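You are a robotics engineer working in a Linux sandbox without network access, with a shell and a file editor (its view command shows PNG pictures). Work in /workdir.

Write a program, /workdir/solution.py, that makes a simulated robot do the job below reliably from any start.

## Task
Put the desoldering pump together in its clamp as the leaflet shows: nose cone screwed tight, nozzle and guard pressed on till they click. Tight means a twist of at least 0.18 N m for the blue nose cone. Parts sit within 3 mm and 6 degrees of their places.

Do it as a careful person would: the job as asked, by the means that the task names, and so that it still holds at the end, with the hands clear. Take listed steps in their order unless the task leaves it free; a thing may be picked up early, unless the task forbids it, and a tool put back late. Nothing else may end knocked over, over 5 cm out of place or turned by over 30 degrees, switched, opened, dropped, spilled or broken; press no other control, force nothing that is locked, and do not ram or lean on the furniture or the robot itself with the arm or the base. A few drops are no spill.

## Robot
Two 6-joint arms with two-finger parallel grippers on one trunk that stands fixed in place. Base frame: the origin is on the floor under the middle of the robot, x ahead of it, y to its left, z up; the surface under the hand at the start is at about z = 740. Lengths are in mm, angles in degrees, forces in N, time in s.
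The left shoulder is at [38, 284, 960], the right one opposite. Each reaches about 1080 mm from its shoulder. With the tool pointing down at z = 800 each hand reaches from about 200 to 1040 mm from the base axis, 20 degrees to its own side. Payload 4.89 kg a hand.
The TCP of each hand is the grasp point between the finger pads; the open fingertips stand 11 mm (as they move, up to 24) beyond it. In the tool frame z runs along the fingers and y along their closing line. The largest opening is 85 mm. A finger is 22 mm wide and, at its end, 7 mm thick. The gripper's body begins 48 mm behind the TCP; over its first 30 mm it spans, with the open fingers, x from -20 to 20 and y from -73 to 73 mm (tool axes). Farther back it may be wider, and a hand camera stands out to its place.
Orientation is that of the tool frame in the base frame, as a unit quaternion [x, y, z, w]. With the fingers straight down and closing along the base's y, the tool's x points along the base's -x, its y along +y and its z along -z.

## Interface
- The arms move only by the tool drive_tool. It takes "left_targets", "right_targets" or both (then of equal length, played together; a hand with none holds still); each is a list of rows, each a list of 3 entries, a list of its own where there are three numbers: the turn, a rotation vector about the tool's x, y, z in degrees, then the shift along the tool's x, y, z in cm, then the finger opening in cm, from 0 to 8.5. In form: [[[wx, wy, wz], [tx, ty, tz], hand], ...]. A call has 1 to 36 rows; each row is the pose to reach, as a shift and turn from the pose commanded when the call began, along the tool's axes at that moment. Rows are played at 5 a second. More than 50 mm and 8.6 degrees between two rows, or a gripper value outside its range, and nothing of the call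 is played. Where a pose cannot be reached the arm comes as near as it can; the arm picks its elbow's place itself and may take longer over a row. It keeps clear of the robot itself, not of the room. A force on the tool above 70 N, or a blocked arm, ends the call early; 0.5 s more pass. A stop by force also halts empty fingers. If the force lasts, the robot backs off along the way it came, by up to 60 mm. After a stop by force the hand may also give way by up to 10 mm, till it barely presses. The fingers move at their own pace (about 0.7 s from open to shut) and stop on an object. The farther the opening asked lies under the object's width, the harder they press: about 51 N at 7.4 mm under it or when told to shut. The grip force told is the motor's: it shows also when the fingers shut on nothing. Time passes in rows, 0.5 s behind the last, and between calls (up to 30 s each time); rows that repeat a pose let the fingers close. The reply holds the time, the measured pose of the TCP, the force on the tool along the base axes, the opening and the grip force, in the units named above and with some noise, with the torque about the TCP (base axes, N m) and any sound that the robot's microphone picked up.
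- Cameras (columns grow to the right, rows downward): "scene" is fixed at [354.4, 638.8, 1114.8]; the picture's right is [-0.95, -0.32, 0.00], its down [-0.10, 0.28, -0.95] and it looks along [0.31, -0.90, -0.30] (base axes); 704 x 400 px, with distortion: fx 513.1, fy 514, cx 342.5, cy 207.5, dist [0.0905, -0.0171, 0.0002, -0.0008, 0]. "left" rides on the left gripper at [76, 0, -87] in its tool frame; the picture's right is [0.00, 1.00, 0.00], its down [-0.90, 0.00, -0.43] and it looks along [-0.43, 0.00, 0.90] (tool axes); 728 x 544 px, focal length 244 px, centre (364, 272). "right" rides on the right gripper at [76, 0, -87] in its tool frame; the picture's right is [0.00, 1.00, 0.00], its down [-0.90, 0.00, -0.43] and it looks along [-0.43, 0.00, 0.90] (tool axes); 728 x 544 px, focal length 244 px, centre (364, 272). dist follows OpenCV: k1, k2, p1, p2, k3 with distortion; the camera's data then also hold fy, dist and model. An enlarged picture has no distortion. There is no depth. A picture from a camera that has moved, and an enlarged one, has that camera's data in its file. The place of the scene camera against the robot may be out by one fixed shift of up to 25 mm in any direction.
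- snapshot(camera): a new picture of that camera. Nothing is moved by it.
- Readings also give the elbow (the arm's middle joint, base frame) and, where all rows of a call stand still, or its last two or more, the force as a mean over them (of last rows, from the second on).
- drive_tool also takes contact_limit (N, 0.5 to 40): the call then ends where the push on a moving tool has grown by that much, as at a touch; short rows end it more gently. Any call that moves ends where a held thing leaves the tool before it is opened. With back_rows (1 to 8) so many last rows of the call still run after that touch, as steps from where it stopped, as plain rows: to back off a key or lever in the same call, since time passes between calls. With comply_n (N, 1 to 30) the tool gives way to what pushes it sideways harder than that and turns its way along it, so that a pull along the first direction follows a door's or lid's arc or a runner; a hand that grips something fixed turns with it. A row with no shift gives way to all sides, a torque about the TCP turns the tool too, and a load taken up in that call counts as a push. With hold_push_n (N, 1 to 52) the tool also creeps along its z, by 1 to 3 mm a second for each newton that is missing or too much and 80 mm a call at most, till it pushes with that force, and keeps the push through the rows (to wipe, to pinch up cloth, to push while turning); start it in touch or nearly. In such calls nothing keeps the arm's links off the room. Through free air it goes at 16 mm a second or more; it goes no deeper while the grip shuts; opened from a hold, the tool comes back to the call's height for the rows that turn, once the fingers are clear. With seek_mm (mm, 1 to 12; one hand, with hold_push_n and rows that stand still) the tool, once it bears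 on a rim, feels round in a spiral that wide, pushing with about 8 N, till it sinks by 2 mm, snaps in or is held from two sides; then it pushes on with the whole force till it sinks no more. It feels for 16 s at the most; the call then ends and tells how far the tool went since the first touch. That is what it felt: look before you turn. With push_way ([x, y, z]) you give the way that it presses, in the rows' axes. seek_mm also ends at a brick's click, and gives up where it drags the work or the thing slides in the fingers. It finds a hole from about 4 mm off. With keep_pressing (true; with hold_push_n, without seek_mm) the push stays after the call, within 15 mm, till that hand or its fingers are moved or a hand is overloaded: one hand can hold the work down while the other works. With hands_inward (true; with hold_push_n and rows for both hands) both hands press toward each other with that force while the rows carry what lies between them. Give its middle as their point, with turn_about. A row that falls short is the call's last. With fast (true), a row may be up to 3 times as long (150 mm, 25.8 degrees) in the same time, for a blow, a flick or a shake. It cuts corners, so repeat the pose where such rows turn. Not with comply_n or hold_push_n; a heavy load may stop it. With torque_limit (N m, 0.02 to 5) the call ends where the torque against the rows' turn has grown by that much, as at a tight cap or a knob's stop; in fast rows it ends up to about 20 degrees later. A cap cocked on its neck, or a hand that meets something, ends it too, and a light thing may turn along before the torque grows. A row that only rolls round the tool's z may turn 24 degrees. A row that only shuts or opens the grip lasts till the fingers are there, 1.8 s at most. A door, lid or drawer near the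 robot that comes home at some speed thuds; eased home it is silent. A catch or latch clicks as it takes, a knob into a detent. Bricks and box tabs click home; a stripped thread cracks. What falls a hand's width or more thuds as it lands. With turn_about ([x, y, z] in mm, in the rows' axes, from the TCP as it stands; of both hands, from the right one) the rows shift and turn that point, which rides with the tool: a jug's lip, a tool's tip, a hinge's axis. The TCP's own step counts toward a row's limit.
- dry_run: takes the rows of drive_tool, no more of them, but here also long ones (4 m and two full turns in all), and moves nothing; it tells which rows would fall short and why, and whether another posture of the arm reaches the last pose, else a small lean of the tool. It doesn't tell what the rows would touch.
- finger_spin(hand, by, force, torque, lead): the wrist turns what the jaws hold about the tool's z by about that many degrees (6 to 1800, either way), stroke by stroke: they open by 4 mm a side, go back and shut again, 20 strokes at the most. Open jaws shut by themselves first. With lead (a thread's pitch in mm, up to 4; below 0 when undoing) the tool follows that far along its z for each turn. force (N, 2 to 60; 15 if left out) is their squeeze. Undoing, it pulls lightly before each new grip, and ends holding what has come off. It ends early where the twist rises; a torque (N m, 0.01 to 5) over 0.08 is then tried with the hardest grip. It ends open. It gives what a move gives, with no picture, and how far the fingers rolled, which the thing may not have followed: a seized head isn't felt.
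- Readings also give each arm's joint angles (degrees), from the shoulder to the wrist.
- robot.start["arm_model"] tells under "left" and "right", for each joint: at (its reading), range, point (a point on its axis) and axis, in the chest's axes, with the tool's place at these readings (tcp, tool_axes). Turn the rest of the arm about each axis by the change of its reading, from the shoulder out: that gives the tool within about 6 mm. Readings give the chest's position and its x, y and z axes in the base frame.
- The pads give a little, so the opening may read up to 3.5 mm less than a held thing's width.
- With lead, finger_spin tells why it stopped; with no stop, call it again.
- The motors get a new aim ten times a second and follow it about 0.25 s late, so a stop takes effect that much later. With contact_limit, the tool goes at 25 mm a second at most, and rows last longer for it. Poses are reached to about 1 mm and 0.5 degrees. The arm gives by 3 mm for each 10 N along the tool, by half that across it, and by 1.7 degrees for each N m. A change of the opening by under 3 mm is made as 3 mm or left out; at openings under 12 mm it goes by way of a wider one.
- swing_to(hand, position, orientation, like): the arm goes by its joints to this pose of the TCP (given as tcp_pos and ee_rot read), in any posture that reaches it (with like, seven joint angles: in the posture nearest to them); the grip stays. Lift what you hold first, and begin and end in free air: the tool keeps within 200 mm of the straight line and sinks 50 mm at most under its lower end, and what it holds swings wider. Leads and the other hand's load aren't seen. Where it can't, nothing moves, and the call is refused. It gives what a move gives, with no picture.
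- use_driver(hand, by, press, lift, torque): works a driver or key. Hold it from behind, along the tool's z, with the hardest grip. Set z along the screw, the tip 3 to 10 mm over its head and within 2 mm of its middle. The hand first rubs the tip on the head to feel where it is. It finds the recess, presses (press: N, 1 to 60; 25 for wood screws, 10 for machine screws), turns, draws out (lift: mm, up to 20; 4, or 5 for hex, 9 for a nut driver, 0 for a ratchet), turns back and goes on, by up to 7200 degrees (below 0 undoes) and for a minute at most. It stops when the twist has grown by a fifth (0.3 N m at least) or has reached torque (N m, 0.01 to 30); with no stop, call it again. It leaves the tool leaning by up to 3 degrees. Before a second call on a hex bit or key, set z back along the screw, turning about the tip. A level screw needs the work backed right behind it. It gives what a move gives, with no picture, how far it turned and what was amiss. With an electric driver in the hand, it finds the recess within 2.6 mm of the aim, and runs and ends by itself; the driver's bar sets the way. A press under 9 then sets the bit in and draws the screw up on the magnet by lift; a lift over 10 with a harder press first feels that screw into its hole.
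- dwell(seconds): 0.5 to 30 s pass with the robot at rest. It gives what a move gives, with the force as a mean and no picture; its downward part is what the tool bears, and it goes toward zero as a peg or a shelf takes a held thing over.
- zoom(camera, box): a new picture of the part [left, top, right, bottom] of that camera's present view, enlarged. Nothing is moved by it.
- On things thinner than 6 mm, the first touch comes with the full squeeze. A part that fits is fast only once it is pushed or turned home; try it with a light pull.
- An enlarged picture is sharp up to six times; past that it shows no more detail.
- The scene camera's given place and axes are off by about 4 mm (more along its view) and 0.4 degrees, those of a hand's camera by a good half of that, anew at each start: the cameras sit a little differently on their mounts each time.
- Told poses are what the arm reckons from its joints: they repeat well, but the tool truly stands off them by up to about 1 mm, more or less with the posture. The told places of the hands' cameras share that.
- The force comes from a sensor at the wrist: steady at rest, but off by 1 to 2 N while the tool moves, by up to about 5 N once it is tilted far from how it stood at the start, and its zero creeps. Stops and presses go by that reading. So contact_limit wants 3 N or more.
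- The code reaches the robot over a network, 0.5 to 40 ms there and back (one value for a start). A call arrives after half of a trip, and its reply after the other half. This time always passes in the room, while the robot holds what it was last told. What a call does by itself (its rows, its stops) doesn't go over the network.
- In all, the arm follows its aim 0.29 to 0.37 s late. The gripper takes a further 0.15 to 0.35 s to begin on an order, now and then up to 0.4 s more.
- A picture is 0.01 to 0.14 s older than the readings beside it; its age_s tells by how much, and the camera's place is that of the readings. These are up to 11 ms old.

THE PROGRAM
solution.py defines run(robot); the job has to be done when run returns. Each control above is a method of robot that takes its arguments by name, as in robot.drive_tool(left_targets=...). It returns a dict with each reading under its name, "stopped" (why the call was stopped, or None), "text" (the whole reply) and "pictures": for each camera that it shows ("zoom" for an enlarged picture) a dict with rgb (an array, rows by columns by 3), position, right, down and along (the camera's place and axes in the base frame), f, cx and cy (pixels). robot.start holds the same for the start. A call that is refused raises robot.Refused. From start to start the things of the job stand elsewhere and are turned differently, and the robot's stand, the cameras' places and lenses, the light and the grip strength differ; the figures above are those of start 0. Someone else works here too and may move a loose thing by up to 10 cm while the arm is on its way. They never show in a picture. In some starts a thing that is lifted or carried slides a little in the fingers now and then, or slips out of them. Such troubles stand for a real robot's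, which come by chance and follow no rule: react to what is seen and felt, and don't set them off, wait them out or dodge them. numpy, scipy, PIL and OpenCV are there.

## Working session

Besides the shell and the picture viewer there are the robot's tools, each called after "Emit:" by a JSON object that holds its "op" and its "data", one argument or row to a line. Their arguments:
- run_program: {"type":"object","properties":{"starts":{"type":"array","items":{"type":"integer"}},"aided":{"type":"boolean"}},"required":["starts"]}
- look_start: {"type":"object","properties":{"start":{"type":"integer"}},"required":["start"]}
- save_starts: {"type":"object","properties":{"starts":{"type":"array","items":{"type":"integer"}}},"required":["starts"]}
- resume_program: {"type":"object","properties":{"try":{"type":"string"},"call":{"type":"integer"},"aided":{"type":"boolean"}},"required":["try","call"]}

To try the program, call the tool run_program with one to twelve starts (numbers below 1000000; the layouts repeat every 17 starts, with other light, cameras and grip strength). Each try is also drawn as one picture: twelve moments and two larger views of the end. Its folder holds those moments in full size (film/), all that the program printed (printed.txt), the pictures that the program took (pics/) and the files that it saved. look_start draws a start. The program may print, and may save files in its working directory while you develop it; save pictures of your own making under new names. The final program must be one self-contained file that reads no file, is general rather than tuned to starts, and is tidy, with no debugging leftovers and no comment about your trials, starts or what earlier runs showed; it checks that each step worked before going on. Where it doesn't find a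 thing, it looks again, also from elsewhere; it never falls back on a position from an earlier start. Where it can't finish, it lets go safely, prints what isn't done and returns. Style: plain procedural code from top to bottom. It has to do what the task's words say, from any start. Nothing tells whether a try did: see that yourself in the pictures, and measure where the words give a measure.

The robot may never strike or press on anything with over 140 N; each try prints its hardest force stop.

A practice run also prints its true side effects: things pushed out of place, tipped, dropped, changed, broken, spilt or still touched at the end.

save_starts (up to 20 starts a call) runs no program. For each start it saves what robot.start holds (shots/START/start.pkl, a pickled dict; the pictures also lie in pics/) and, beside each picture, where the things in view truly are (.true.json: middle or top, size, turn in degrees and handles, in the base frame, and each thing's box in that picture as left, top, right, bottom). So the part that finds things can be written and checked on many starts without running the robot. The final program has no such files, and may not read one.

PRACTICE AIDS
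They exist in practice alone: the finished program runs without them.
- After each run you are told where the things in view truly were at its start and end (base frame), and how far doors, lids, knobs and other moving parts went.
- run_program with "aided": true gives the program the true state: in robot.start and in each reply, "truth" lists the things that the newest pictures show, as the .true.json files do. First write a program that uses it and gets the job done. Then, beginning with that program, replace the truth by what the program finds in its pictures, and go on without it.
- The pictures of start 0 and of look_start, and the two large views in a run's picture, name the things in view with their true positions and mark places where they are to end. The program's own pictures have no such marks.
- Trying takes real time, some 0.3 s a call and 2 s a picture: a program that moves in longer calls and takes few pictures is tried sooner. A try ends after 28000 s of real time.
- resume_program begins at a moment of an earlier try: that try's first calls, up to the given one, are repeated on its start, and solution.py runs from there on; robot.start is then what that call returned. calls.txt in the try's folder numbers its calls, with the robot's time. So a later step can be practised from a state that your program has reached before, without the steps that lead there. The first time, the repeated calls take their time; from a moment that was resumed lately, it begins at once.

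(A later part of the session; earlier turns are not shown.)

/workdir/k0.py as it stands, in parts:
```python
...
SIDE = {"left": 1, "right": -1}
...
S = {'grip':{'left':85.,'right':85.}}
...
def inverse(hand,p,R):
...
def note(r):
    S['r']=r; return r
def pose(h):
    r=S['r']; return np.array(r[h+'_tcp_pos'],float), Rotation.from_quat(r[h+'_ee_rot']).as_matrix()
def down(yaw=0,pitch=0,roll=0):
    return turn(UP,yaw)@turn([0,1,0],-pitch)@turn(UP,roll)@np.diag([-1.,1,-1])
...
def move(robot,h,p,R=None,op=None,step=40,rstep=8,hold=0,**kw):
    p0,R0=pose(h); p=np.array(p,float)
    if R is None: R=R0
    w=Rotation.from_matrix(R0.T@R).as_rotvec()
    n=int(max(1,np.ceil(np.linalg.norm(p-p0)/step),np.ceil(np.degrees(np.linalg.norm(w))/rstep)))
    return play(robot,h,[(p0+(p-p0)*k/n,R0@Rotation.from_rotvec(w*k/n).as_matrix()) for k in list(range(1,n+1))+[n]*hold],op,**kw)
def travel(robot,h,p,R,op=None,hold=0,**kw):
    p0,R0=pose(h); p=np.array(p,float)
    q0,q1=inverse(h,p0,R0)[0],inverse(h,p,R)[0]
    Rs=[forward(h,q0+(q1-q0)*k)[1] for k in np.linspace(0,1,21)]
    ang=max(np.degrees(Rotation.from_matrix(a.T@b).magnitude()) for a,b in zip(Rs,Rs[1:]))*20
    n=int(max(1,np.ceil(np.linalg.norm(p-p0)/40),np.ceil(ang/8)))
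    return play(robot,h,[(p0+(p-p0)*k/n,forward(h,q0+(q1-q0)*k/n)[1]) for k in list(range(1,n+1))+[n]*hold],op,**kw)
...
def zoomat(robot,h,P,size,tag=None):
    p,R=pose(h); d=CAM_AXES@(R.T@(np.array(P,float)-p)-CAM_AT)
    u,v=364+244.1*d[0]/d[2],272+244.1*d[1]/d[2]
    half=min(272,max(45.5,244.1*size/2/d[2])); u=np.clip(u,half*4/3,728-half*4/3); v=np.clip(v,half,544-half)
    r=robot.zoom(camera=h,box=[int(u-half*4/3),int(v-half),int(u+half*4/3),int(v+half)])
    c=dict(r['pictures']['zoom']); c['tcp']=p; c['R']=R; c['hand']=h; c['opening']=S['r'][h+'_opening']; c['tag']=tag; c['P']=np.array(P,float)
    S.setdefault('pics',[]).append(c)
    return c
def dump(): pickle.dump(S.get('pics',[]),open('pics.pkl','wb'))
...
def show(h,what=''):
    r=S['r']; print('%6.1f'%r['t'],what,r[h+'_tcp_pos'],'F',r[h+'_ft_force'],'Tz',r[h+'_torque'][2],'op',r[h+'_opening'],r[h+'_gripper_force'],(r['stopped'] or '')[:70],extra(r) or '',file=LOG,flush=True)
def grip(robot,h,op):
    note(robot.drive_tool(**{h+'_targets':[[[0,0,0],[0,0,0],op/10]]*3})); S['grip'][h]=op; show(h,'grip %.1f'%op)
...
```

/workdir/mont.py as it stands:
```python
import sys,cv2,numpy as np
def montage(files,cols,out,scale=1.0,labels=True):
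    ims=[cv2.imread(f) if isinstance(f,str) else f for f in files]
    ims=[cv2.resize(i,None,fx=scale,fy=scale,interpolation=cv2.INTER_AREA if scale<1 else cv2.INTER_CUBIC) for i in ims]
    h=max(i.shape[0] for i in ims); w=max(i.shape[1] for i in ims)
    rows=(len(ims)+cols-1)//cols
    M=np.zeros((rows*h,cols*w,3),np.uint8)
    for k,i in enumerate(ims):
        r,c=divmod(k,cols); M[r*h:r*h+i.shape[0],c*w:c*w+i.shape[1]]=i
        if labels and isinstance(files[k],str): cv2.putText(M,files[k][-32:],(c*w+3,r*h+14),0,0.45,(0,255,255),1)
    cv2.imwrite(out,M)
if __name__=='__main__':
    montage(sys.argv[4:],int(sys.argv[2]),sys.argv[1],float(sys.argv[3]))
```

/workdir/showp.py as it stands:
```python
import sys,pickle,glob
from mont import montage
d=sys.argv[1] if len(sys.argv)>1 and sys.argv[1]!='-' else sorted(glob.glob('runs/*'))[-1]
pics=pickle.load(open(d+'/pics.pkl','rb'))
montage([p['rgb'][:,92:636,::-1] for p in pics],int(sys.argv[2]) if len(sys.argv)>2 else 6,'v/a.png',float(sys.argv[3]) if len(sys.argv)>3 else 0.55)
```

```bash
cd /workdir && ls runs/010_start4 runs/009_start4 runs/008_start4; cat runs/010_start4/log.txt | cut -c1-170; python showp.py runs/010_start4 5 0.6
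```

```text
runs/008_start4:
calls.txt
film
film.png
pics
pics.pkl
printed.txt
solution.py

runs/009_start4:
calls.txt
film
film.png
log.txt
pics
pics.pkl
printed.txt
solution.py

runs/010_start4:
calls.txt
film
film.png
log.txt
pics
pics.pkl
printed.txt
solution.py
  46.2 grip 23.2 [683.0, 133.5, 783.6] F [-0.2, -0.3, 0.0] Tz 0.0 op 24.1 0.5  
  47.7  [683.0, 133.5, 783.6] F [-0.2, -0.3, 0.3] Tz -0.01 op 24.1 0.7  
  49.0 813.6 [682.9, 133.1, 813.1] F [-0.2, -0.2, -0.5] Tz -0.01 op 24.1 1.0  
  50.6 980.0 [682.8, 134.5, 980.7] F [-0.3, -0.1, -0.3] Tz 0.0 op 24.1 0.2  
  53.3 980.0 [633.5, -99.3, 979.3] F [0.2, 0.1, -0.6] Tz 0.0 op 24.1 0.9  
  55.0 940.0 [633.6, -100.2, 940.6] F [0.0, -0.3, -0.1] Tz -0.01 op 24.1 1.2  
  55.9 932.0 [632.5, -99.1, 932.4] F [0.2, -0.2, 0.3] Tz 0.0 op 24.1 0.4  
  57.1  [633.5, -99.1, 930.3] F [-0.1, -0.4, 0.0] Tz 0.02 op 24.1 0.8  
  58.4  [633.5, -99.2, 928.1] F [0.4, -0.2, -0.1] Tz 0.0 op 24.1 0.2  
  59.6  [633.4, -99.2, 926.2] F [0.6, -0.3, 0.7] Tz 0.0 op 24.1 0.8  
  60.9  [633.5, -99.1, 924.0] F [0.4, -0.3, 0.7] Tz 0.0 op 24.1 0.8  
  62.1  [633.7, -99.1, 922.1] F [-0.2, -0.4, 0.7] Tz 0.0 op 23.7 0.2  
  63.3  [633.5, -99.2, 920.1] F [0.1, -0.3, 0.5] Tz 0.0 op 23.7 0.6  
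  64.6  [633.4, -99.3, 918.2] F [-0.3, -0.3, 0.8] Tz -0.01 op 23.7 0.6  
  65.9  [633.4, -99.1, 916.0] F [-0.1, -0.2, 0.0] Tz 0.0 op 23.7 0.2  
  67.1  [633.4, -99.3, 914.0] F [0.2, -0.1, 0.2] Tz 0.0 op 23.7 0.1  
  68.4  [633.4, -99.2, 912.1] F [-0.3, -0.5, 0.4] Tz 0.02 op 23.7 0.0  
  70.0 grip 40.0 [633.4, -99.2, 912.1] F [-0.2, -0.2, 0.0] Tz 0.01 op 40.7 0.0  
  71.0 960.0 [632.5, -98.9, 959.9] F [0.1, -0.1, -0.6] Tz -0.04 op 40.7 0.0  
```

View /workdir/v/a.png

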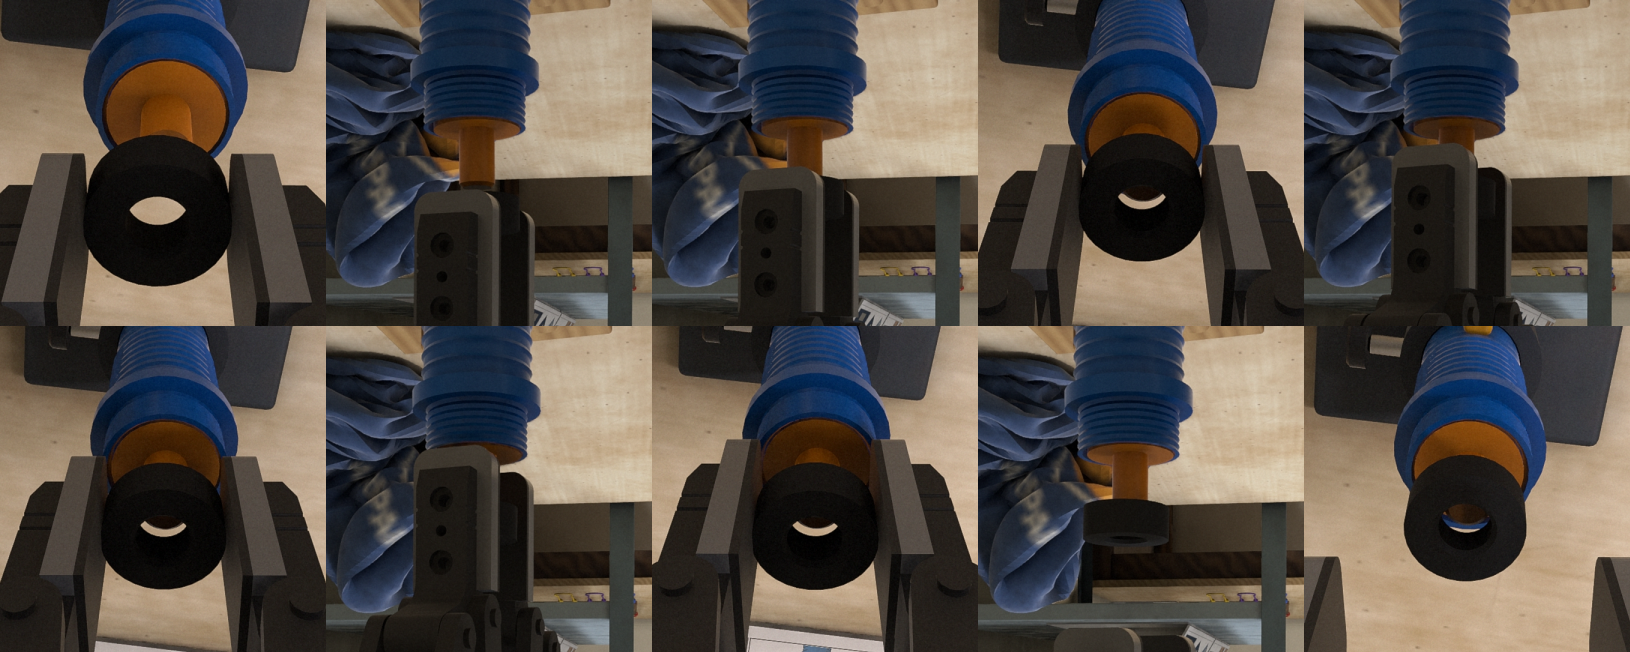

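```bash
cd /workdir && tail -5 runs/010_start4/calls.txt; cat k0.py > solution.py; cat >> solution.py <<'E'
def run(robot):
    note(robot.start); h='left'; R=down(0)
    B=np.array([633.2,-99.3,887.])
    grip(robot,h,12.5); note(robot.dwell(seconds=1)); show(h)
    move(robot,h,[*B[:2],939],R)
    zoomat(robot,'right',B+[0,0,10],70)
    for i in range(13):
        note(robot.drive_tool(left_targets=[[[0,0,0],[0,0,0.2],1.25]]*4)); show(h)
        if i%3==2: zoomat(robot,'right',B+[0,0,10],70); zoomat(robot,'left',B+[0,0,10],70)
    move(robot,h,[*B[:2],960],R,step=5); zoomat(robot,'right',B+[0,0,10],70); zoomat(robot,'left',B+[0,0,10],70)
    dump()
E
```

```text
61 68.4 s drive_tool
62 70.0 s drive_tool
63 71.0 s drive_tool
64 71.0 s zoom
65 71.1 s zoom
```

Emit:
{"op": "resume_program", "data": {
  "try": "runs/010_start4",
  "call": 65,
  "aided": true
}}

```text
start 4: the program ran to its end; ended at 97 s after 28 calls; force stops 0; side effects: none; picture: runs/011_start4/film.png
truly, at the start (base frame, mm): clamped pump barrel middle [633.0, -99.0, 813.0], turned -97.0 degrees; long steel spring middle [745.0, 129.0, 796.0], turned -94.0 degrees; orange piston middle [740.0, 59.0, 775.0], turned -94.0 degrees; black piston seal middle [683.0, 133.0, 762.0], turned -94.0 degrees; red fibre gasket middle [678.0, 64.0, 760.0], turned -94.0 degrees; blue nose cone middle [672.0, -312.0, 772.0], turned 81.0 degrees; white nozzle middle [638.0, -247.0, 769.0], turned -104.0 degrees; yellow nozzle guard middle [621.0, -315.0, 763.0], turned -104.0 degrees; nozzle rest middle [660.0, -288.0, 751.0], turned -104.0 degrees; piston rest middle [713.0, 96.0, 755.0], turned -94.0 degrees
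truly, at the end (base frame, mm): clamped pump barrel middle [633.0, -99.0, 813.0], turned -97.0 degrees; orange piston middle [633.0, -99.0, 878.0], turned -97.0 degrees; black piston seal middle [634.0, -99.0, 891.0], turned -95.0 degrees; red fibre gasket middle [678.0, 64.0, 760.0], turned -94.0 degrees; blue nose cone middle [672.0, -312.0, 772.0], turned 81.0 degrees; white nozzle middle [638.0, -247.0, 769.0], turned -104.0 degrees; nozzle rest middle [660.0, -288.0, 751.0], turned -104.0 degrees; piston rest middle [713.0, 96.0, 755.0], turned -94.0 degrees; desoldering pump leaflet middle [942.0, -114.0, 873.0], turned -100.0 degrees
```

```bash
cd /workdir && d=$(ls -d runs/* | tail -1); cut -c1-170 $d/log.txt; python showp.py - 6 0.5
```

```text
  72.9 grip 12.5 [632.7, -99.0, 959.9] F [0.4, -0.1, -0.5] Tz -0.03 op 12.9 0.0  
  74.4  [632.7, -99.0, 959.9] F [0.3, -0.6, -0.7] Tz -0.04 op 12.9 0.1  
  75.3 939.0 [633.2, -98.7, 938.7] F [0.2, -0.5, 0.4] Tz 0.01 op 12.9 0.1  
  76.7  [632.7, -98.6, 936.8] F [0.0, -0.4, 0.6] Tz 0.03 op 12.9 0.0  
  78.2  [632.9, -98.7, 935.1] F [-0.1, -0.4, 1.9] Tz 0.01 op 12.9 0.0  
  79.6  [633.4, -98.9, 934.4] F [-0.4, -0.1, 3.9] Tz 0.01 op 12.9 0.7  
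  81.1  [633.4, -99.1, 932.7] F [-0.2, -0.6, 4.7] Tz 0.0 op 12.9 0.5  
  82.5  [633.7, -99.1, 932.4] F [-0.4, -0.1, 7.5] Tz 0.0 op 12.9 0.4  
  84.0  [633.8, -99.1, 932.2] F [-0.7, 0.5, 9.6] Tz 0.01 op 12.9 0.1  
  85.5  [633.8, -99.1, 931.8] F [-1.3, 1.4, 13.2] Tz 0.01 op 12.9 0.3  
  86.9  [633.3, -99.0, 931.2] F [-1.1, 1.1, 17.2] Tz 0.0 op 12.9 0.4  
  88.3  [633.3, -98.8, 925.7] F [-1.1, 0.9, 9.7] Tz 0.0 op 12.9 0.4  
  89.8  [633.0, -98.9, 923.4] F [-1.1, 0.7, 9.7] Tz 0.0 op 12.9 0.4  
  91.2  [633.2, -98.8, 921.0] F [-0.7, 0.6, 9.3] Tz 0.0 op 12.9 0.5  
  92.7  [633.1, -98.7, 920.0] F [-1.0, 1.0, 9.7] Tz -0.01 op 12.9 0.4  
  94.2  [633.0, -98.6, 919.8] F [-2.5, 1.7, 13.1] Tz 0.0 op 12.9 0.9  
  96.6 960.0 [633.4, -99.6, 953.5] F [0.1, -0.4, -0.7] Tz 0.0 op 12.9 0.1  
```

View /workdir/v/a.png

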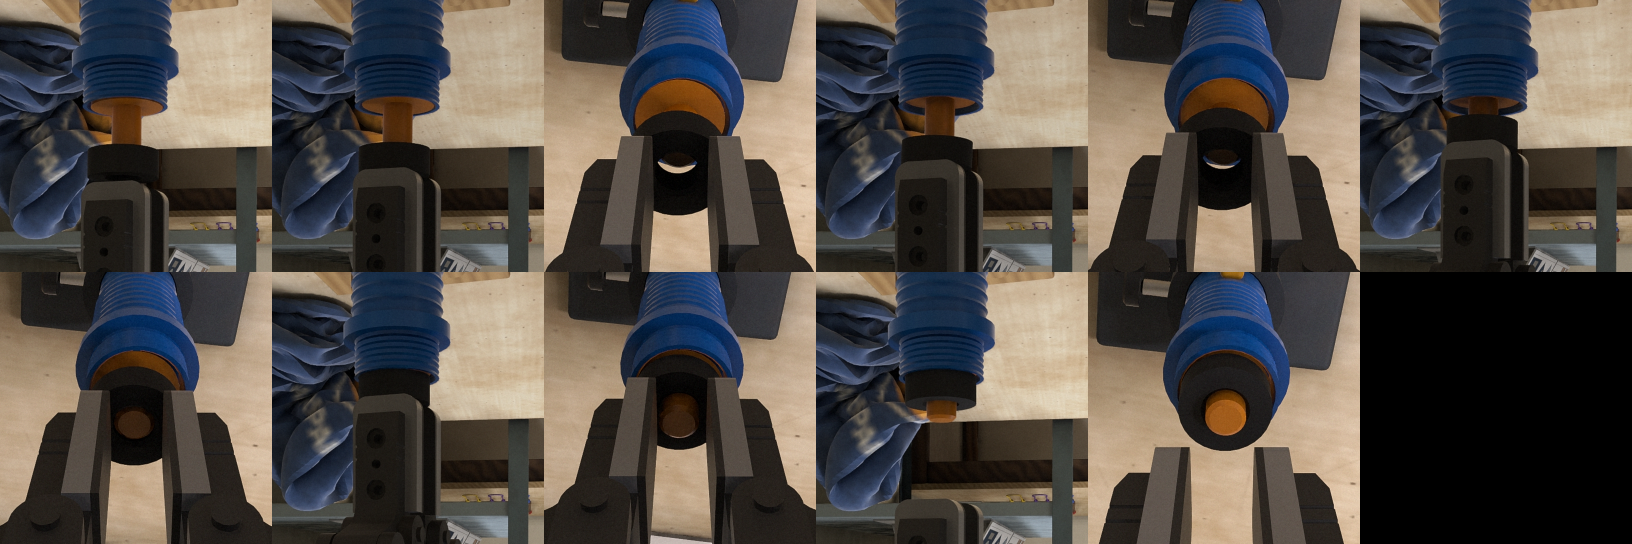

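```bash
cd /workdir && tail -2 runs/011_start4/calls.txt; sed -n '/^def run/,$p' runs/008_start4/solution.py
```

```text
92 96.6 s zoom
93 96.6 s zoom
def run(robot):
    note(robot.start)
    B=np.array([633.5,-99.1,887.])
    def watch(w,z=10):
        c=zoomat(robot,w,B+[0,0,z],70,'watch')
    def park(w):
        R=down(-70*SIDE[w],65); travel(robot,w,B+[0,0,30]-150*R[:,2],R,hold=1)
    def fetch(h,xy,tipz,width,under,R,up=1000):
        travel(robot,h,[*xy,up],R,op=width+22,verbose=False)
        move(robot,h,[*xy,tipz+24+20],R,verbose=False); move(robot,h,[*xy,tipz+24],R,step=10,contact_limit=8)
        p=pose(h)[0]
        robot_r=note(robot.drive_tool(**{h+'_targets':[[[0,0,0],[0,0,0],(width-under)/10]]*3})); S['grip'][h]=width-under
        print('grip',robot_r[h+'_opening'],robot_r[h+'_gripper_force'],robot_r[h+'_ft_force'],robot_r[h+'_tcp_pos'])
        move(robot,h,[*xy,tipz+24+30],R,step=10); move(robot,h,[*xy,up],R,verbose=False)
        travel(robot,h,[*B[:2],up],R)
    def release(h,op):
        r=note(robot.drive_tool(**{h+'_targets':[[[0,0,0],[0,0,0],op/10]]*3})); S['grip'][h]=op; print('open',r[h+'_opening'],extra(r))
        move(robot,h,pose(h)[0]+[0,0,40],verbose=False)
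    park('right'); h='left'; R=down(0)
    fetch(h,(745.0,129.0),830,21.5,3,R,up=1010)
    zoomat(robot,h,pose(h)[0]-[0,0,60],100,'hand')
    move(robot,h,[*B[:2],887+24+80+3],R); watch('right')
    move(robot,h,[*B[:2],887+24+2],R,step=10,contact_limit=5); watch('right')
    release(h,40); watch('right'); zoomat(robot,h,B,50,'hand')
    fetch(h,(740.1,59.3),785,10,4,R,up=980)
    move(robot,h,[*B[:2],887+24+33+3],R); watch('right'); zoomat(robot,h,B+[0,0,15],60,'hand')
    move(robot,h,[*B[:2],887+24+1],R,step=4,contact_limit=5); watch('right')
    release(h,30); watch('right'); zoomat(robot,h,B,50,'hand')
    fetch(h,(683.1,133.3),759.5,24,3,R,up=980)
    move(robot,h,[*B[:2],887+24+25],R); watch('right'); zoomat(robot,h,B+[0,0,15],60,'hand')
    move(robot,h,[*B[:2],887+24+2],R,step=3,contact_limit=5); watch('right')
    release(h,45); watch('right'); zoomat(robot,h,B,50,'hand')
    fetch(h,(678.0,63.9),755,37,3,R,up=980)
    move(robot,h,[*B[:2],887+23+25],R); watch('right'); zoomat(robot,h,B+[0,0,15],60,'hand')
    move(robot,h,[*B[:2],875+23-3],R,step=3,contact_limit=5); watch('right')
    release(h,55); watch('right'); zoomat(robot,h,B,50,'hand')
    travel(robot,h,[600,150,1000],R); travel(robot,'right',[600,-300,1000],R)
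    park('left'); h='right'
    fetch(h,(672.0,-311.9),757,37,5,R,up=980)
    move(robot,h,[*B[:2],887+23+7+20],R); watch('left'); zoomat(robot,h,B+[0,0,15],60,'hand')
    move(robot,h,[*B[:2],879+23+7],R,step=2,contact_limit=15); watch('left')
    dump()
```

```bash
cd /workdir && cat k0.py > solution.py; cat >> solution.py <<'E'
def run(robot):
    note(robot.start); S['grip']['left']=12.5
    B=np.array([633.4,-99.1,887.])
    def watch(w,z=10):
        c=zoomat(robot,w,B+[0,0,z],70,'watch')
    def park(w):
        R=down(-70*SIDE[w],65); travel(robot,w,B+[0,0,30]-150*R[:,2],R,hold=1)
    def fetch(h,xy,tipz,width,under,R,up=1000):
        travel(robot,h,[*xy,up],R,op=width+22,verbose=False)
        move(robot,h,[*xy,tipz+24+20],R,verbose=False); move(robot,h,[*xy,tipz+24],R,step=10,contact_limit=8)
        grip(robot,h,max(0,width-under))
        move(robot,h,[*xy,tipz+24+30],R,step=10); move(robot,h,[*xy,up],R,verbose=False)
        travel(robot,h,[*B[:2],up],R)
    def release(h,op):
        grip(robot,h,op)
        move(robot,h,pose(h)[0]+[0,0,40],verbose=False)
    h='left'; R=down(0)
    move(robot,h,[*B[:2],924],R)
    for f in (15,25,35):
        r=note(robot.drive_tool(left_targets=[[[0,0,0],[0,0,0],1.25]]*10,hold_push_n=f)); show(h,'push %d'%f); watch('right')
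    print(r['text'])
    move(robot,h,[*B[:2],960],R); watch('right'); watch('left')
    fetch(h,(678.0,63.9),755,37,3,R,up=980)
    move(robot,h,[*B[:2],887+23+25],R); watch('right'); zoomat(robot,h,B+[0,0,15],60,'hand')
    move(robot,h,[*B[:2],875+23-3],R,step=3,contact_limit=5); watch('right')
    release(h,55); watch('right'); zoomat(robot,h,B,50,'hand')
    travel(robot,h,[600,150,1000],R); travel(robot,'right',[600,-300,1000],R)
    park('left'); h='right'
    fetch(h,(672.0,-311.9),757,37,5,R,up=980)
    move(robot,h,[*B[:2],887+23+7+20],R); watch('left'); zoomat(robot,h,B+[0,0,15],60,'hand')
    move(robot,h,[*B[:2],879+23+7],R,step=2,contact_limit=8); watch('left')
    for i in range(5):
        r=note(robot.finger_spin(hand=h,by=360,lead=2,torque=0.25)); show(h,'spin'); print(r['text']); watch('left')
    dump()
E
```

```text
(no output)
```

Emit:
{"op": "resume_program", "data": {
  "try": "runs/011_start4",
  "call": 93,
  "aided": true
}}

```text
start 4: the program ran to its end; ended at 269 s after 51 calls; force stops 0; side effects: none; picture: runs/012_start4/film.png
truly, at the start (base frame, mm): clamped pump barrel middle [633.0, -99.0, 813.0], turned -97.0 degrees; long steel spring middle [745.0, 129.0, 796.0], turned -94.0 degrees; orange piston middle [740.0, 59.0, 775.0], turned -94.0 degrees; black piston seal middle [683.0, 133.0, 762.0], turned -94.0 degrees; red fibre gasket middle [678.0, 64.0, 760.0], turned -94.0 degrees; blue nose cone middle [672.0, -312.0, 772.0], turned 81.0 degrees; white nozzle middle [638.0, -247.0, 769.0], turned -104.0 degrees; yellow nozzle guard middle [621.0, -315.0, 763.0], turned -104.0 degrees; nozzle rest middle [660.0, -288.0, 751.0], turned -104.0 degrees; piston rest middle [713.0, 96.0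, 755.0], turned -94.0 degrees
truly, at the end (base frame, mm): clamped pump barrel middle [634.0, -101.0, 813.0], turned -102.0 degrees; orange piston middle [634.0, -101.0, 878.0], turned -102.0 degrees; black piston seal middle [634.0, -101.0, 889.0], turned -101.0 degrees; red fibre gasket middle [634.0, -101.0, 877.0], turned -100.0 degrees; blue nose cone middle [634.0, -101.0, 901.0], turned 69.0 degrees; white nozzle middle [638.0, -247.0, 769.0], turned -104.0 degrees; yellow nozzle guard middle [621.0, -315.0, 763.0], turned -104.0 degrees; nozzle rest middle [660.0, -288.0, 751.0], turned -104.0 degrees; piston rest middle [713.0, 96.0, 755.0], turned -94.0 degrees; desoldering pump leaflet middle [942.0, -114.0, 873.0], turned -100.0 degrees; blue work t-shirt middle [875.0, 288.0, 783.0], its own corners (two of the hem, then the upper outer ends) [[979.0, 201.0, 742.0], [882.0, 289.0, 741.0], [929.0, 412.0, 741.0], [864.0, 177.0, 741.0]], the middle of its top edge [766.0, 342.0, 743.0], 14% lying open
 4
t: 242.2
left_tcp_pos: [587.6, 28.7, 980.7]
left_ee_rot: [0.484, 0.69, -0.307, 0.442]
left_ft_force: [1.3, -0.1, -0.6]
left_mean force: [1.12, -0.4, -0.57]
left_torque: [-0.14, -0.03, -0.22]
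left_opening: 54.8
left_gripper_force: 0.0
left_joint angles: [6.4, 25.8, 0.0, 121.3, 190.9, 35.7, -40.5]
left_elbow: [243.0, 393.2, 1343.0]
right_tcp_pos: [632.5, -99.4, 911.1]
right_ee_rot: [0.002, 1.0, 0.011, 0.016]
right_ft_force: [-0.1, 0.2, 0.0]
right_mean force: [0.05, 0.3, 0.34]
right_torque: [-0.03, -0.03, 0.01]
right_opening: 54.4
right_gripper_force: 0.0
right_joint angles: [17.2, 26.6, 0.0, 92.5, 121.3, 89.3, 17.5]
right_elbow: [240.1, -357.0, 1340.0]
chest position: [0.0, 0.1, 960.0]
chest axes: [[1.0, 0.0, 0.0], [0.0, 1.0, 0.0], [0.0, 0.0, 1.0]]
fingers rolled: 360.0
strokes: 4
t: 255.6
left_tcp_pos: [587.6, 28.7, 980.7]
left_ee_rot: [0.484, 0.69, -0.307, 0.442]
left_ft_force: [1.2, -0.6, -0.2]
left_mean force: [1.09, -0.41, -0.54]
left_torque: [-0.07, -0.01, -0.18]
left_opening: 54.8
left_gripper_force: 0.0
left_joint angles: [6.4, 25.8, 0.0, 121.3, 190.9, 35.7, -40.5]
left_elbow: [243.0, 393.2, 1343.0]
right_tcp_pos: [632.5, -99.8, 911.1]
right_ee_rot: [0.051, 0.999, 0.007, 0.017]
right_ft_force: [-0.3, 0.0, 0.6]
right_mean force: [-0.52, 0.16, 0.62]
right_torque: [0.01, -0.05, 0.01]
right_opening: 54.4
right_gripper_force: 0.0
right_joint angles: [17.4, 26.7, 0.0, 92.5, 121.2, 90.0, 23.2]
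right_elbow: [239.9, -356.0, 1339.9]
chest position: [0.0, 0.1, 960.0]
chest axes: [[1.0, 0.0, 0.0], [0.0, 1.0, 0.0], [0.0, 0.0, 1.0]]
fingers rolled: 0.0
strokes: 2
stopped: the twist at the wrist rose to the torque asked for
t: 268.6
left_tcp_pos: [587.6, 28.7, 980.7]
left_ee_rot: [0.484, 0.69, -0.307, 0.442]
left_ft_force: [1.0, -0.7, -0.5]
left_mean force: [1.04, -0.42, -0.58]
left_torque: [-0.09, -0.03, -0.16]
left_opening: 54.8
left_gripper_force: 0.1
left_joint angles: [6.4, 25.8, 0.0, 121.3, 190.9, 35.7, -40.5]
left_elbow: [243.0, 393.2, 1343.0]
right_tcp_pos: [632.5, -101.1, 910.9]
right_ee_rot: [0.074, 0.997, 0.004, 0.019]
right_ft_force: [-0.3, 0.1, -0.1]
right_mean force: [-0.26, -0.05, 0.03]
right_torque: [0.0, -0.05, 0.0]
right_opening: 54.4
right_gripper_force: 0.1
right_joint angles: [17.5, 26.6, 0.0, 92.5, 121.4, 90.4, 25.9]
right_elbow: [239.9, -356.0, 1339.9]
chest position: [0.0, 0.1, 960.0]
chest axes: [[1.0, 0.0, 0.0], [0.0, 1.0, 0.0], [0.0, 0.0, 1.0]]
fingers rolled: 0.0
strokes: 2
stopped: the twist at the wrist rose to the torque asked for
```

```bash
cd /workdir && d=$(ls -d runs/* | tail -1); cut -c1-220 $d/log.txt; python showp.py - 6 0.5
```

```text
  97.5 924.0 [633.3, -98.9, 923.8] F [0.5, -0.3, -0.2] Tz -0.02 op 12.9 0.0  
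 100.1 push 15 [633.3, -99.0, 917.9] F [-0.2, 0.5, 15.5] Tz -0.01 op 12.9 0.7  
 102.8 push 25 [633.6, -99.0, 917.8] F [-3.2, 2.9, 25.1] Tz -0.01 op 13.3 2.3  
 105.5 push 35 [633.5, -99.1, 917.7] F [-3.1, 3.4, 34.2] Tz 0.01 op 13.3 2.7  
 106.5 960.0 [632.9, -98.9, 941.9] F [-0.1, -0.3, -0.7] Tz -0.01 op 12.9 0.0  
 111.2 779.0 [678.6, 63.5, 779.2] F [-0.1, -0.4, 0.6] Tz -0.02 op 59.2 0.1  
 113.2 grip 34.0 [678.6, 63.5, 779.3] F [0.1, -0.7, 0.7] Tz -0.02 op 36.6 18.4  
 114.5 809.0 [677.9, 63.9, 808.9] F [0.1, -0.5, -0.9] Tz -0.03 op 36.6 18.4  
 118.2 980.0 [634.3, -99.4, 979.6] F [-0.5, -0.6, -0.2] Tz 0.0 op 36.6 18.3  
 119.2 935.0 [633.8, -99.1, 934.9] F [0.0, 0.1, 0.3] Tz 0.0 op 36.6 18.7  
 123.0 895.0 [633.4, -98.9, 896.5] F [-0.2, -0.1, 1.0] Tz 0.0 op 36.6 18.4 stopped in row 14 (left hand): the force on the tool changed by as muc 
 124.7 grip 55.0 [633.4, -99.0, 896.5] F [-0.4, -0.6, 0.4] Tz 0.0 op 54.8 0.2  
 127.6 1000.0 [599.1, 150.3, 1000.1] F [0.4, -1.4, 0.3] Tz 0.01 op 54.8 0.0  
 130.8 1000.0 [600.6, -300.3, 1000.2] F [-0.4, 0.5, 0.2] Tz -0.01 op 85.1 0.1  
 134.3 980.4 [587.2, 28.6, 981.0] F [1.1, 0.4, -0.2] Tz -0.2 op 54.8 0.0  
 138.4 781.0 [672.6, -312.5, 780.9] F [-0.6, 0.2, 0.8] Tz -0.01 op 59.2 0.1  
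 140.8 grip 32.0 [672.6, -311.4, 780.9] F [-0.5, 0.1, 1.0] Tz -0.01 op 36.3 19.1  
 142.3 811.0 [671.6, -312.3, 810.8] F [-0.3, 0.1, -0.8] Tz -0.01 op 36.3 19.8  
 145.7 980.0 [634.2, -98.2, 978.8] F [0.0, -0.4, -0.1] Tz 0.0 op 36.3 20.1  
 146.8 937.0 [633.9, -99.3, 937.2] F [0.0, 0.1, 0.6] Tz 0.01 op 36.3 19.4  
 150.4 909.0 [633.9, -99.2, 916.0] F [0.0, 0.3, 1.3] Tz 0.0 op 36.3 19.4 stopped in row 15 (right hand): the force on the tool changed by as mu 
 181.0 spin [633.8, -99.2, 914.3] F [-0.3, 0.1, 0.1] Tz -0.02 op 54.4 0.1  {'fingers rolled': 360.0, 'strokes': 4}
 211.9 spin [633.1, -99.1, 912.4] F [0.2, 0.1, 0.1] Tz -0.01 op 54.4 0.0  {'fingers rolled': 360.0, 'strokes': 4}
 242.2 spin [632.5, -99.4, 911.1] F [-0.1, 0.2, 0.0] Tz 0.01 op 54.4 0.0  {'fingers rolled': 360.0, 'strokes': 4}
 255.6 spin [632.5, -99.8, 911.1] F [-0.3, 0.0, 0.6] Tz 0.01 op 54.4 0.0 the twist at the wrist rose to the torque asked for {'fingers rolled': 0.0, 'strokes': 2}
 268.6 spin [632.5, -101.1, 910.9] F [-0.3, 0.1, -0.1] Tz 0.0 op 54.4 0.1 the twist at the wrist rose to the torque asked for {'fingers rolled': 0.0, 'strokes': 2}
```

View /workdir/v/a.png

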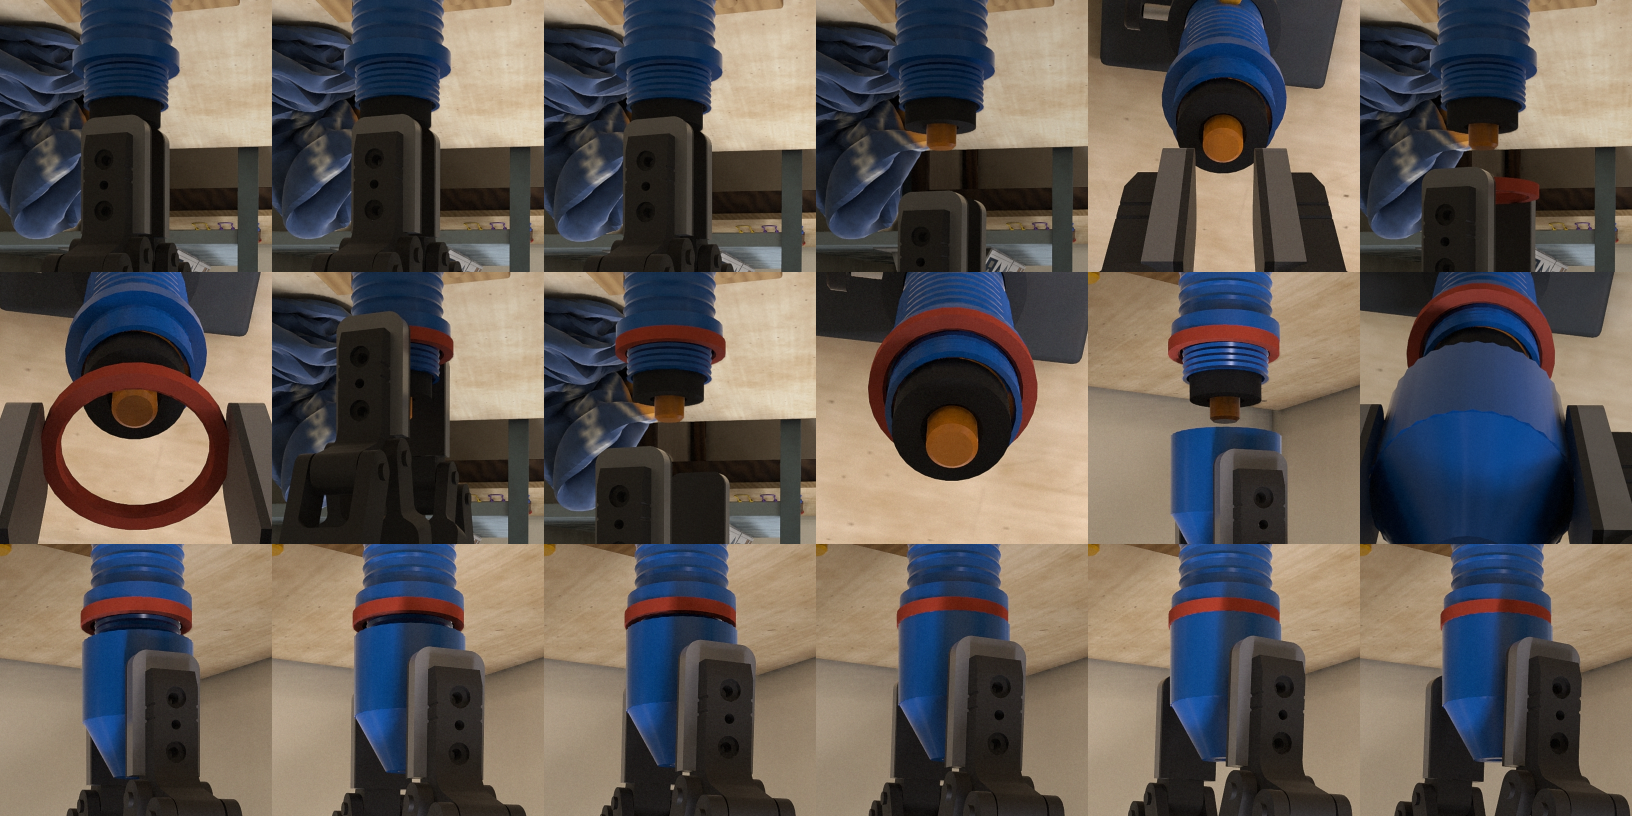

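```bash
cd /workdir && tail -14 runs/012_start4/calls.txt; cat k0.py > solution.py; cat >> solution.py <<'E'
def run(robot):
    note(robot.start); h='right'
    B=np.array([633.4,-99.1,887.])
    move(robot,h,[*B[:2],911],down(0,0,60),op=54)
    move(robot,h,[*B[:2],911],down(0,0,60),op=54)
    grip(robot,h,20)
    note(robot.dwell(seconds=1)); show(h)
    for i in range(30):
        r=note(robot.drive_tool(right_targets=[[[0,0,3],[0,0,0],2.0]]*4,hold_push_n=15)); show(h,'roll %.1f'%inverse(h,*pose(h))[0][5])
        if i%5==0: zoomat(robot,'left',B,160)
        if r.get('sound'): break
    print(r['text'])
    dump()
E
```

```text
131 146.8 s zoom
132 146.8 s zoom
133 150.4 s drive_tool
134 150.4 s zoom
135 181.0 s finger_spin
136 181.0 s zoom
137 211.9 s finger_spin
138 211.9 s zoom
139 242.2 s finger_spin
140 242.2 s zoom
141 255.6 s finger_spin
142 255.6 s zoom
143 268.6 s finger_spin
144 268.6 s zoom
```

Emit:
{"op": "resume_program", "data": {
  "try": "runs/012_start4",
  "call": 140,
  "aided": true
}}

```text
start 4: the program ran to its end; ended at 294 s after 40 calls; force stops 0; side effects: dp gasket is still touched; dp nose is still touched; picture: runs/013_start4/film.png
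truly, at the start (base frame, mm): clamped pump barrel middle [633.0, -99.0, 813.0], turned -97.0 degrees; long steel spring middle [745.0, 129.0, 796.0], turned -94.0 degrees; orange piston middle [740.0, 59.0, 775.0], turned -94.0 degrees; black piston seal middle [683.0, 133.0, 762.0], turned -94.0 degrees; red fibre gasket middle [678.0, 64.0, 760.0], turned -94.0 degrees; blue nose cone middle [672.0, -312.0, 772.0], turned 81.0 degrees; white nozzle middle [638.0, -247.0, 769.0], turned -104.0 degrees; yellow nozzle guard middle [621.0, -315.0, 763.0], turned -104.0 degrees; nozzle rest middle [660.0, -288.0, 751.0], turned -104.0 degrees; piston rest middle [713.0, 96.0, 755.0], turned -94.0 degrees
truly, at the end (base frame, mm): clamped pump barrel middle [634.0, -99.0, 813.0], turned -99.0 degrees; orange piston middle [634.0, -99.0, 878.0], turned -99.0 degrees; black piston seal middle [634.0, -99.0, 889.0], turned -98.0 degrees; red fibre gasket middle [634.0, -99.0, 877.0], turned -100.0 degrees; blue nose cone middle [634.0, -99.0, 901.0], turned 63.0 degrees; white nozzle middle [638.0, -247.0, 769.0], turned -104.0 degrees; yellow nozzle guard middle [621.0, -315.0, 763.0], turned -104.0 degrees; nozzle rest middle [660.0, -288.0, 751.0], turned -104.0 degrees; piston rest middle [713.0, 96.0, 755.0], turned -94.0 degrees; desoldering pump leaflet middle [942.0, -114.0, 873.0], turned -100.0 degrees; blue work t-shirt middle [875.0, 288.0, 783.0], its own corners (two of the hem, then the upper outer ends) [[979.0, 201.0, 742.0], [882.0, 289.0, 741.0], [929.0, 412.0, 741.0], [864.0, 177.0, 741.0]], the middle of its top edge [766.0, 342.0, 743.0], 14% lying open
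t: 294.0
left_tcp_pos: [587.5, 28.7, 980.9]
left_ee_rot: [0.484, 0.69, -0.307, 0.442]
left_ft_force: [1.1, -0.6, -0.6]
left_mean force: [1.02, -0.52, -0.43]
left_torque: [-0.1, -0.03, -0.17]
left_opening: 54.8
left_gripper_force: 0.1
left_joint angles: [6.4, 25.8, 0.0, 121.3, 190.9, 35.7, -40.5]
left_elbow: [243.0, 393.1, 1343.0]
right_tcp_pos: [634.4, -99.0, 900.6]
right_ee_rot: [0.256, 0.967, -0.001, 0.005]
right_ft_force: [1.7, 0.9, 15.2]
right_mean force: [1.85, 0.89, 15.09]
right_torque: [-0.12, 0.02, 0.49]
right_opening: 36.6
right_gripper_force: 40.4
right_joint angles: [17.6, 28.3, 0.0, 91.1, 119.8, 90.4, 47.2]
right_elbow: [250.0, -351.9, 1334.0]
right joints allow a turn about the tool's z of: [120.0, -220.0]
chest position: [-0.1, 0.3, 959.9]
chest axes: [[1.0, 0.0, 0.0003], [0.0, 1.0, -0.0001], [-0.0003, 0.0001, 1.0]]
```

```bash
cd /workdir && d=$(ls -d runs/* | tail -1); cut -c1-220 $d/log.txt; python showp.py - 6 0.5
```

```text
 246.2 911.0 [633.8, -99.2, 911.1] F [-0.5, 0.0, 0.4] Tz -0.02 op 54.4 0.1  
 247.0 911.0 [633.0, -99.0, 910.9] F [-0.3, 0.0, 0.1] Tz 0.0 op 54.4 0.0  
 249.0 grip 20.0 [633.4, -99.1, 911.0] F [1.3, -0.7, 0.6] Tz 0.01 op 36.6 41.2  
 250.5  [633.4, -99.1, 911.0] F [1.6, -1.0, 0.4] Tz 0.0 op 36.6 40.2  
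 251.9 roll -39.8 [633.4, -99.1, 911.0] F [-3.3, -2.6, 16.4] Tz 0.21 op 36.6 40.6  
 253.4 roll -37.0 [633.3, -99.1, 910.9] F [-2.2, -2.3, 15.2] Tz 0.44 op 36.6 40.8  
 254.8 roll -34.1 [633.4, -98.9, 910.5] F [-1.5, 0.9, 16.1] Tz 0.41 op 36.6 40.5  
 256.3 roll -30.9 [633.2, -99.2, 910.0] F [-0.1, 1.1, 14.0] Tz 0.35 op 36.6 40.9  
 257.7 roll -27.8 [633.3, -99.1, 909.5] F [-1.2, 0.6, 15.7] Tz 0.21 op 36.6 41.2  
 259.1 roll -24.8 [632.8, -99.1, 909.1] F [-0.7, -1.9, 15.1] Tz 0.35 op 36.3 40.5  
 260.7 roll -22.1 [632.9, -99.0, 908.9] F [-1.0, 0.4, 13.3] Tz 0.42 op 36.3 40.5  
 262.1 roll -19.5 [632.8, -99.0, 908.7] F [-0.5, -1.7, 13.7] Tz 0.6 op 36.3 40.6  
 263.6 roll -16.4 [632.9, -99.0, 908.3] F [-0.1, 0.1, 15.9] Tz 0.57 op 36.3 40.8  
 265.0 roll -13.7 [632.8, -99.1, 908.1] F [0.3, 0.0, 14.0] Tz 0.74 op 36.3 40.8  
 266.6 roll -10.1 [633.1, -98.7, 907.8] F [-1.5, 0.6, 15.6] Tz 0.46 op 36.6 40.9  
 268.1 roll -7.5 [632.9, -98.8, 907.4] F [-0.1, 0.9, 15.2] Tz 0.48 op 36.6 40.6  
 269.5 roll -4.1 [633.0, -99.0, 906.9] F [-0.7, 0.9, 14.3] Tz 0.27 op 36.6 41.1  
 270.9 roll -1.0 [633.0, -98.9, 906.3] F [-1.3, 0.8, 15.8] Tz 0.36 op 36.6 40.8  
 272.5 roll 2.3 [632.8, -98.9, 905.7] F [-1.5, 0.1, 15.2] Tz 0.23 op 36.6 40.6  
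 273.9 roll 4.6 [632.7, -99.0, 905.5] F [-1.7, 0.1, 16.3] Tz 0.35 op 36.3 41.2  
 275.4 roll 7.6 [632.7, -98.9, 905.2] F [-1.7, -0.1, 16.9] Tz 0.62 op 36.3 40.4  
 276.8 roll 10.4 [632.8, -98.7, 904.8] F [-1.9, 0.5, 14.9] Tz 0.82 op 36.3 41.1  
 278.2 roll 13.8 [633.3, -98.6, 904.5] F [-0.1, 1.2, 13.0] Tz 0.51 op 36.6 41.0  
 279.6 roll 16.9 [633.1, -98.9, 904.0] F [-1.7, 0.8, 15.6] Tz 0.51 op 36.6 40.6  
 281.1 roll 20.1 [633.2, -98.8, 903.5] F [-1.6, 0.7, 16.0] Tz 0.39 op 36.6 40.6  
 282.5 roll 23.1 [632.9, -98.8, 903.0] F [-0.6, 1.0, 13.8] Tz 0.3 op 36.6 40.8  
 284.0 roll 26.4 [632.9, -98.7, 902.5] F [-1.6, 0.8, 15.2] Tz 0.2 op 36.6 40.9  
 285.4 roll 28.6 [633.2, -98.7, 902.3] F [-1.7, 0.9, 15.2] Tz 0.58 op 36.3 40.7  
 286.8 roll 31.8 [633.1, -98.6, 902.0] F [-0.3, 1.1, 14.6] Tz 0.66 op 36.3 40.9  
 288.3 roll 34.0 [633.2, -98.4, 901.7] F [-0.7, 1.3, 15.9] Tz 0.8 op 36.3 40.5  
 289.7 roll 37.6 [633.5, -98.5, 901.4] F [-0.7, 1.4, 15.0] Tz 0.64 op 36.6 40.6  
 291.1 roll 40.7 [633.6, -98.7, 900.9] F [-1.5, 0.9, 15.8] Tz 0.51 op 36.6 40.8  
 292.6 roll 43.8 [633.9, -98.8, 900.8] F [1.3, 1.1, 15.5] Tz 0.51 op 36.6 40.9  
 294.0 roll 47.3 [634.4, -99.0, 900.6] F [1.7, 0.9, 15.2] Tz 0.49 op 36.6 40.4  
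```

```bash
cd /workdir && cat k0.py > solution.py; cat >> solution.py <<'E'
def run(robot):
    note(robot.start); h='right'; R=down(0)
    B=np.array([634.,-100.8,887.])
    def watch(w,z=45):
        c=zoomat(robot,w,B+[0,0,z],70,'watch')
    def fetch(h,xy,tipz,width,under,R,up=1000):
        travel(robot,h,[*xy,up],R,op=width+22,verbose=False)
        move(robot,h,[*xy,tipz+24+20],R,verbose=False); move(robot,h,[*xy,tipz+24],R,step=10,contact_limit=8)
        grip(robot,h,max(0,width-under))
        move(robot,h,[*xy,tipz+24+30],R,step=10); move(robot,h,[*xy,up],R,verbose=False)
        travel(robot,h,[*B[:2],up],R)
    def release(h,op):
        grip(robot,h,op)
        move(robot,h,pose(h)[0]+[0,0,50],verbose=False)
    move(robot,h,[*B[:2],1000],R,op=54)
    fetch(h,(638.0,-247.2),764,12.4,12,R)
    move(robot,h,[*B[:2],923+10+24+2],R); watch('left'); zoomat(robot,h,B+[0,0,45],50,'hand')
    for i in range(16):
        r=note(robot.drive_tool(right_targets=[[[0,0,0],[0,0,0.2],0.04]]*4)); show(h)
        if i%4==3: watch('left')
        if r['right_ft_force'][2]>45: break
    print(r['text'])
    release(h,30); watch('left'); zoomat(robot,h,B+[0,0,45],50,'hand')
    fetch(h,(621.0,-315.0),760,18,12,R)
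    move(robot,h,[*B[:2],945+10+24+2],R); watch('left'); zoomat(robot,h,B+[0,0,55],50,'hand')
    move(robot,h,[*B[:2],935+10+24+2],R,step=3)
    for i in range(18):
        r=note(robot.drive_tool(right_targets=[[[0,0,0],[0,0,0.2],0.6]]*4)); show(h)
        if i%4==3: watch('left')
        if r['right_ft_force'][2]>45: break
    release(h,35); watch('left'); zoomat(robot,h,B+[0,0,45],50,'hand')
    dump()
E
```

```text
(no output)
```

Emit:
{"op": "resume_program", "data": {
  "try": "runs/012_start4",
  "call": 144,
  "aided": true
}}

```text
start 4: the program ran to its end; ended at 353 s after 72 calls; force stops 0; side effects: none; picture: runs/014_start4/film.png
truly, at the start (base frame, mm): clamped pump barrel middle [633.0, -99.0, 813.0], turned -97.0 degrees; long steel spring middle [745.0, 129.0, 796.0], turned -94.0 degrees; orange piston middle [740.0, 59.0, 775.0], turned -94.0 degrees; black piston seal middle [683.0, 133.0, 762.0], turned -94.0 degrees; red fibre gasket middle [678.0, 64.0, 760.0], turned -94.0 degrees; blue nose cone middle [672.0, -312.0, 772.0], turned 81.0 degrees; white nozzle middle [638.0, -247.0, 769.0], turned -104.0 degrees; yellow nozzle guard middle [621.0, -315.0, 763.0], turned -104.0 degrees; nozzle rest middle [660.0, -288.0, 751.0], turned -104.0 degrees; piston rest middle [713.0, 96.0, 755.0], turned -94.0 degrees
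truly, at the end (base frame, mm): clamped pump barrel middle [633.0, -100.0, 813.0], turned -102.0 degrees; red fibre gasket middle [633.0, -100.0, 877.0], turned -100.0 degrees; blue nose cone middle [633.0, -100.0, 901.0], turned 70.0 degrees; white nozzle middle [633.0, -100.0, 930.0], turned -104.0 degrees; yellow nozzle guard middle [633.0, -100.0, 937.0], turned -104.0 degrees; piston rest middle [713.0, 96.0, 755.0], turned -94.0 degrees; nozzle rest middle [661.0, -289.0, 751.0], turned -104.0 degrees; desoldering pump leaflet middle [942.0, -114.0, 873.0], turned -100.0 degrees; blue work t-shirt middle [875.0, 288.0, 783.0], its own corners (two of the hem, then the upper outer ends) [[979.0, 201.0, 742.0], [882.0, 289.0, 741.0], [929.0, 412.0, 741.0], [864.0, 177.0, 741.0]], the middle of its top edge [766.0, 342.0, 743.0], 14% lying open
t: 306.8
left_tcp_pos: [586.6, 28.8, 981.2]
left_ee_rot: [0.484, 0.69, -0.307, 0.442]
left_ft_force: [1.1, -0.5, -0.8]
left_mean force: [1.14, -0.52, -0.5]
left_torque: [-0.15, -0.05, -0.17]
left_opening: 54.8
left_gripper_force: 0.1
left_joint angles: [6.4, 25.8, 0.0, 121.3, 190.9, 35.7, -40.5]
left_elbow: [242.9, 393.0, 1343.1]
right_tcp_pos: [634.0, -100.0, 946.9]
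right_ee_rot: [-0.001, 1.0, 0.004, 0.009]
right_ft_force: [-7.4, -0.4, 40.2]
right_mean force: [-7.32, -0.57, 40.23]
right_torque: [-0.13, 0.18, 0.01]
right_opening: 11.8
right_gripper_force: 40.9
right_joint angles: [17.3, 25.2, 0.0, 88.6, 114.8, 89.8, 17.2]
right_elbow: [231.0, -359.9, 1345.2]
right joints allow a turn about the tool's z of: [150.0, -190.0]
chest position: [-0.9, 0.1, 960.1]
chest axes: [[1.0, 0.0, 0.001], [0.0, 1.0, -0.0001], [-0.001, 0.0001, 1.0]]
```

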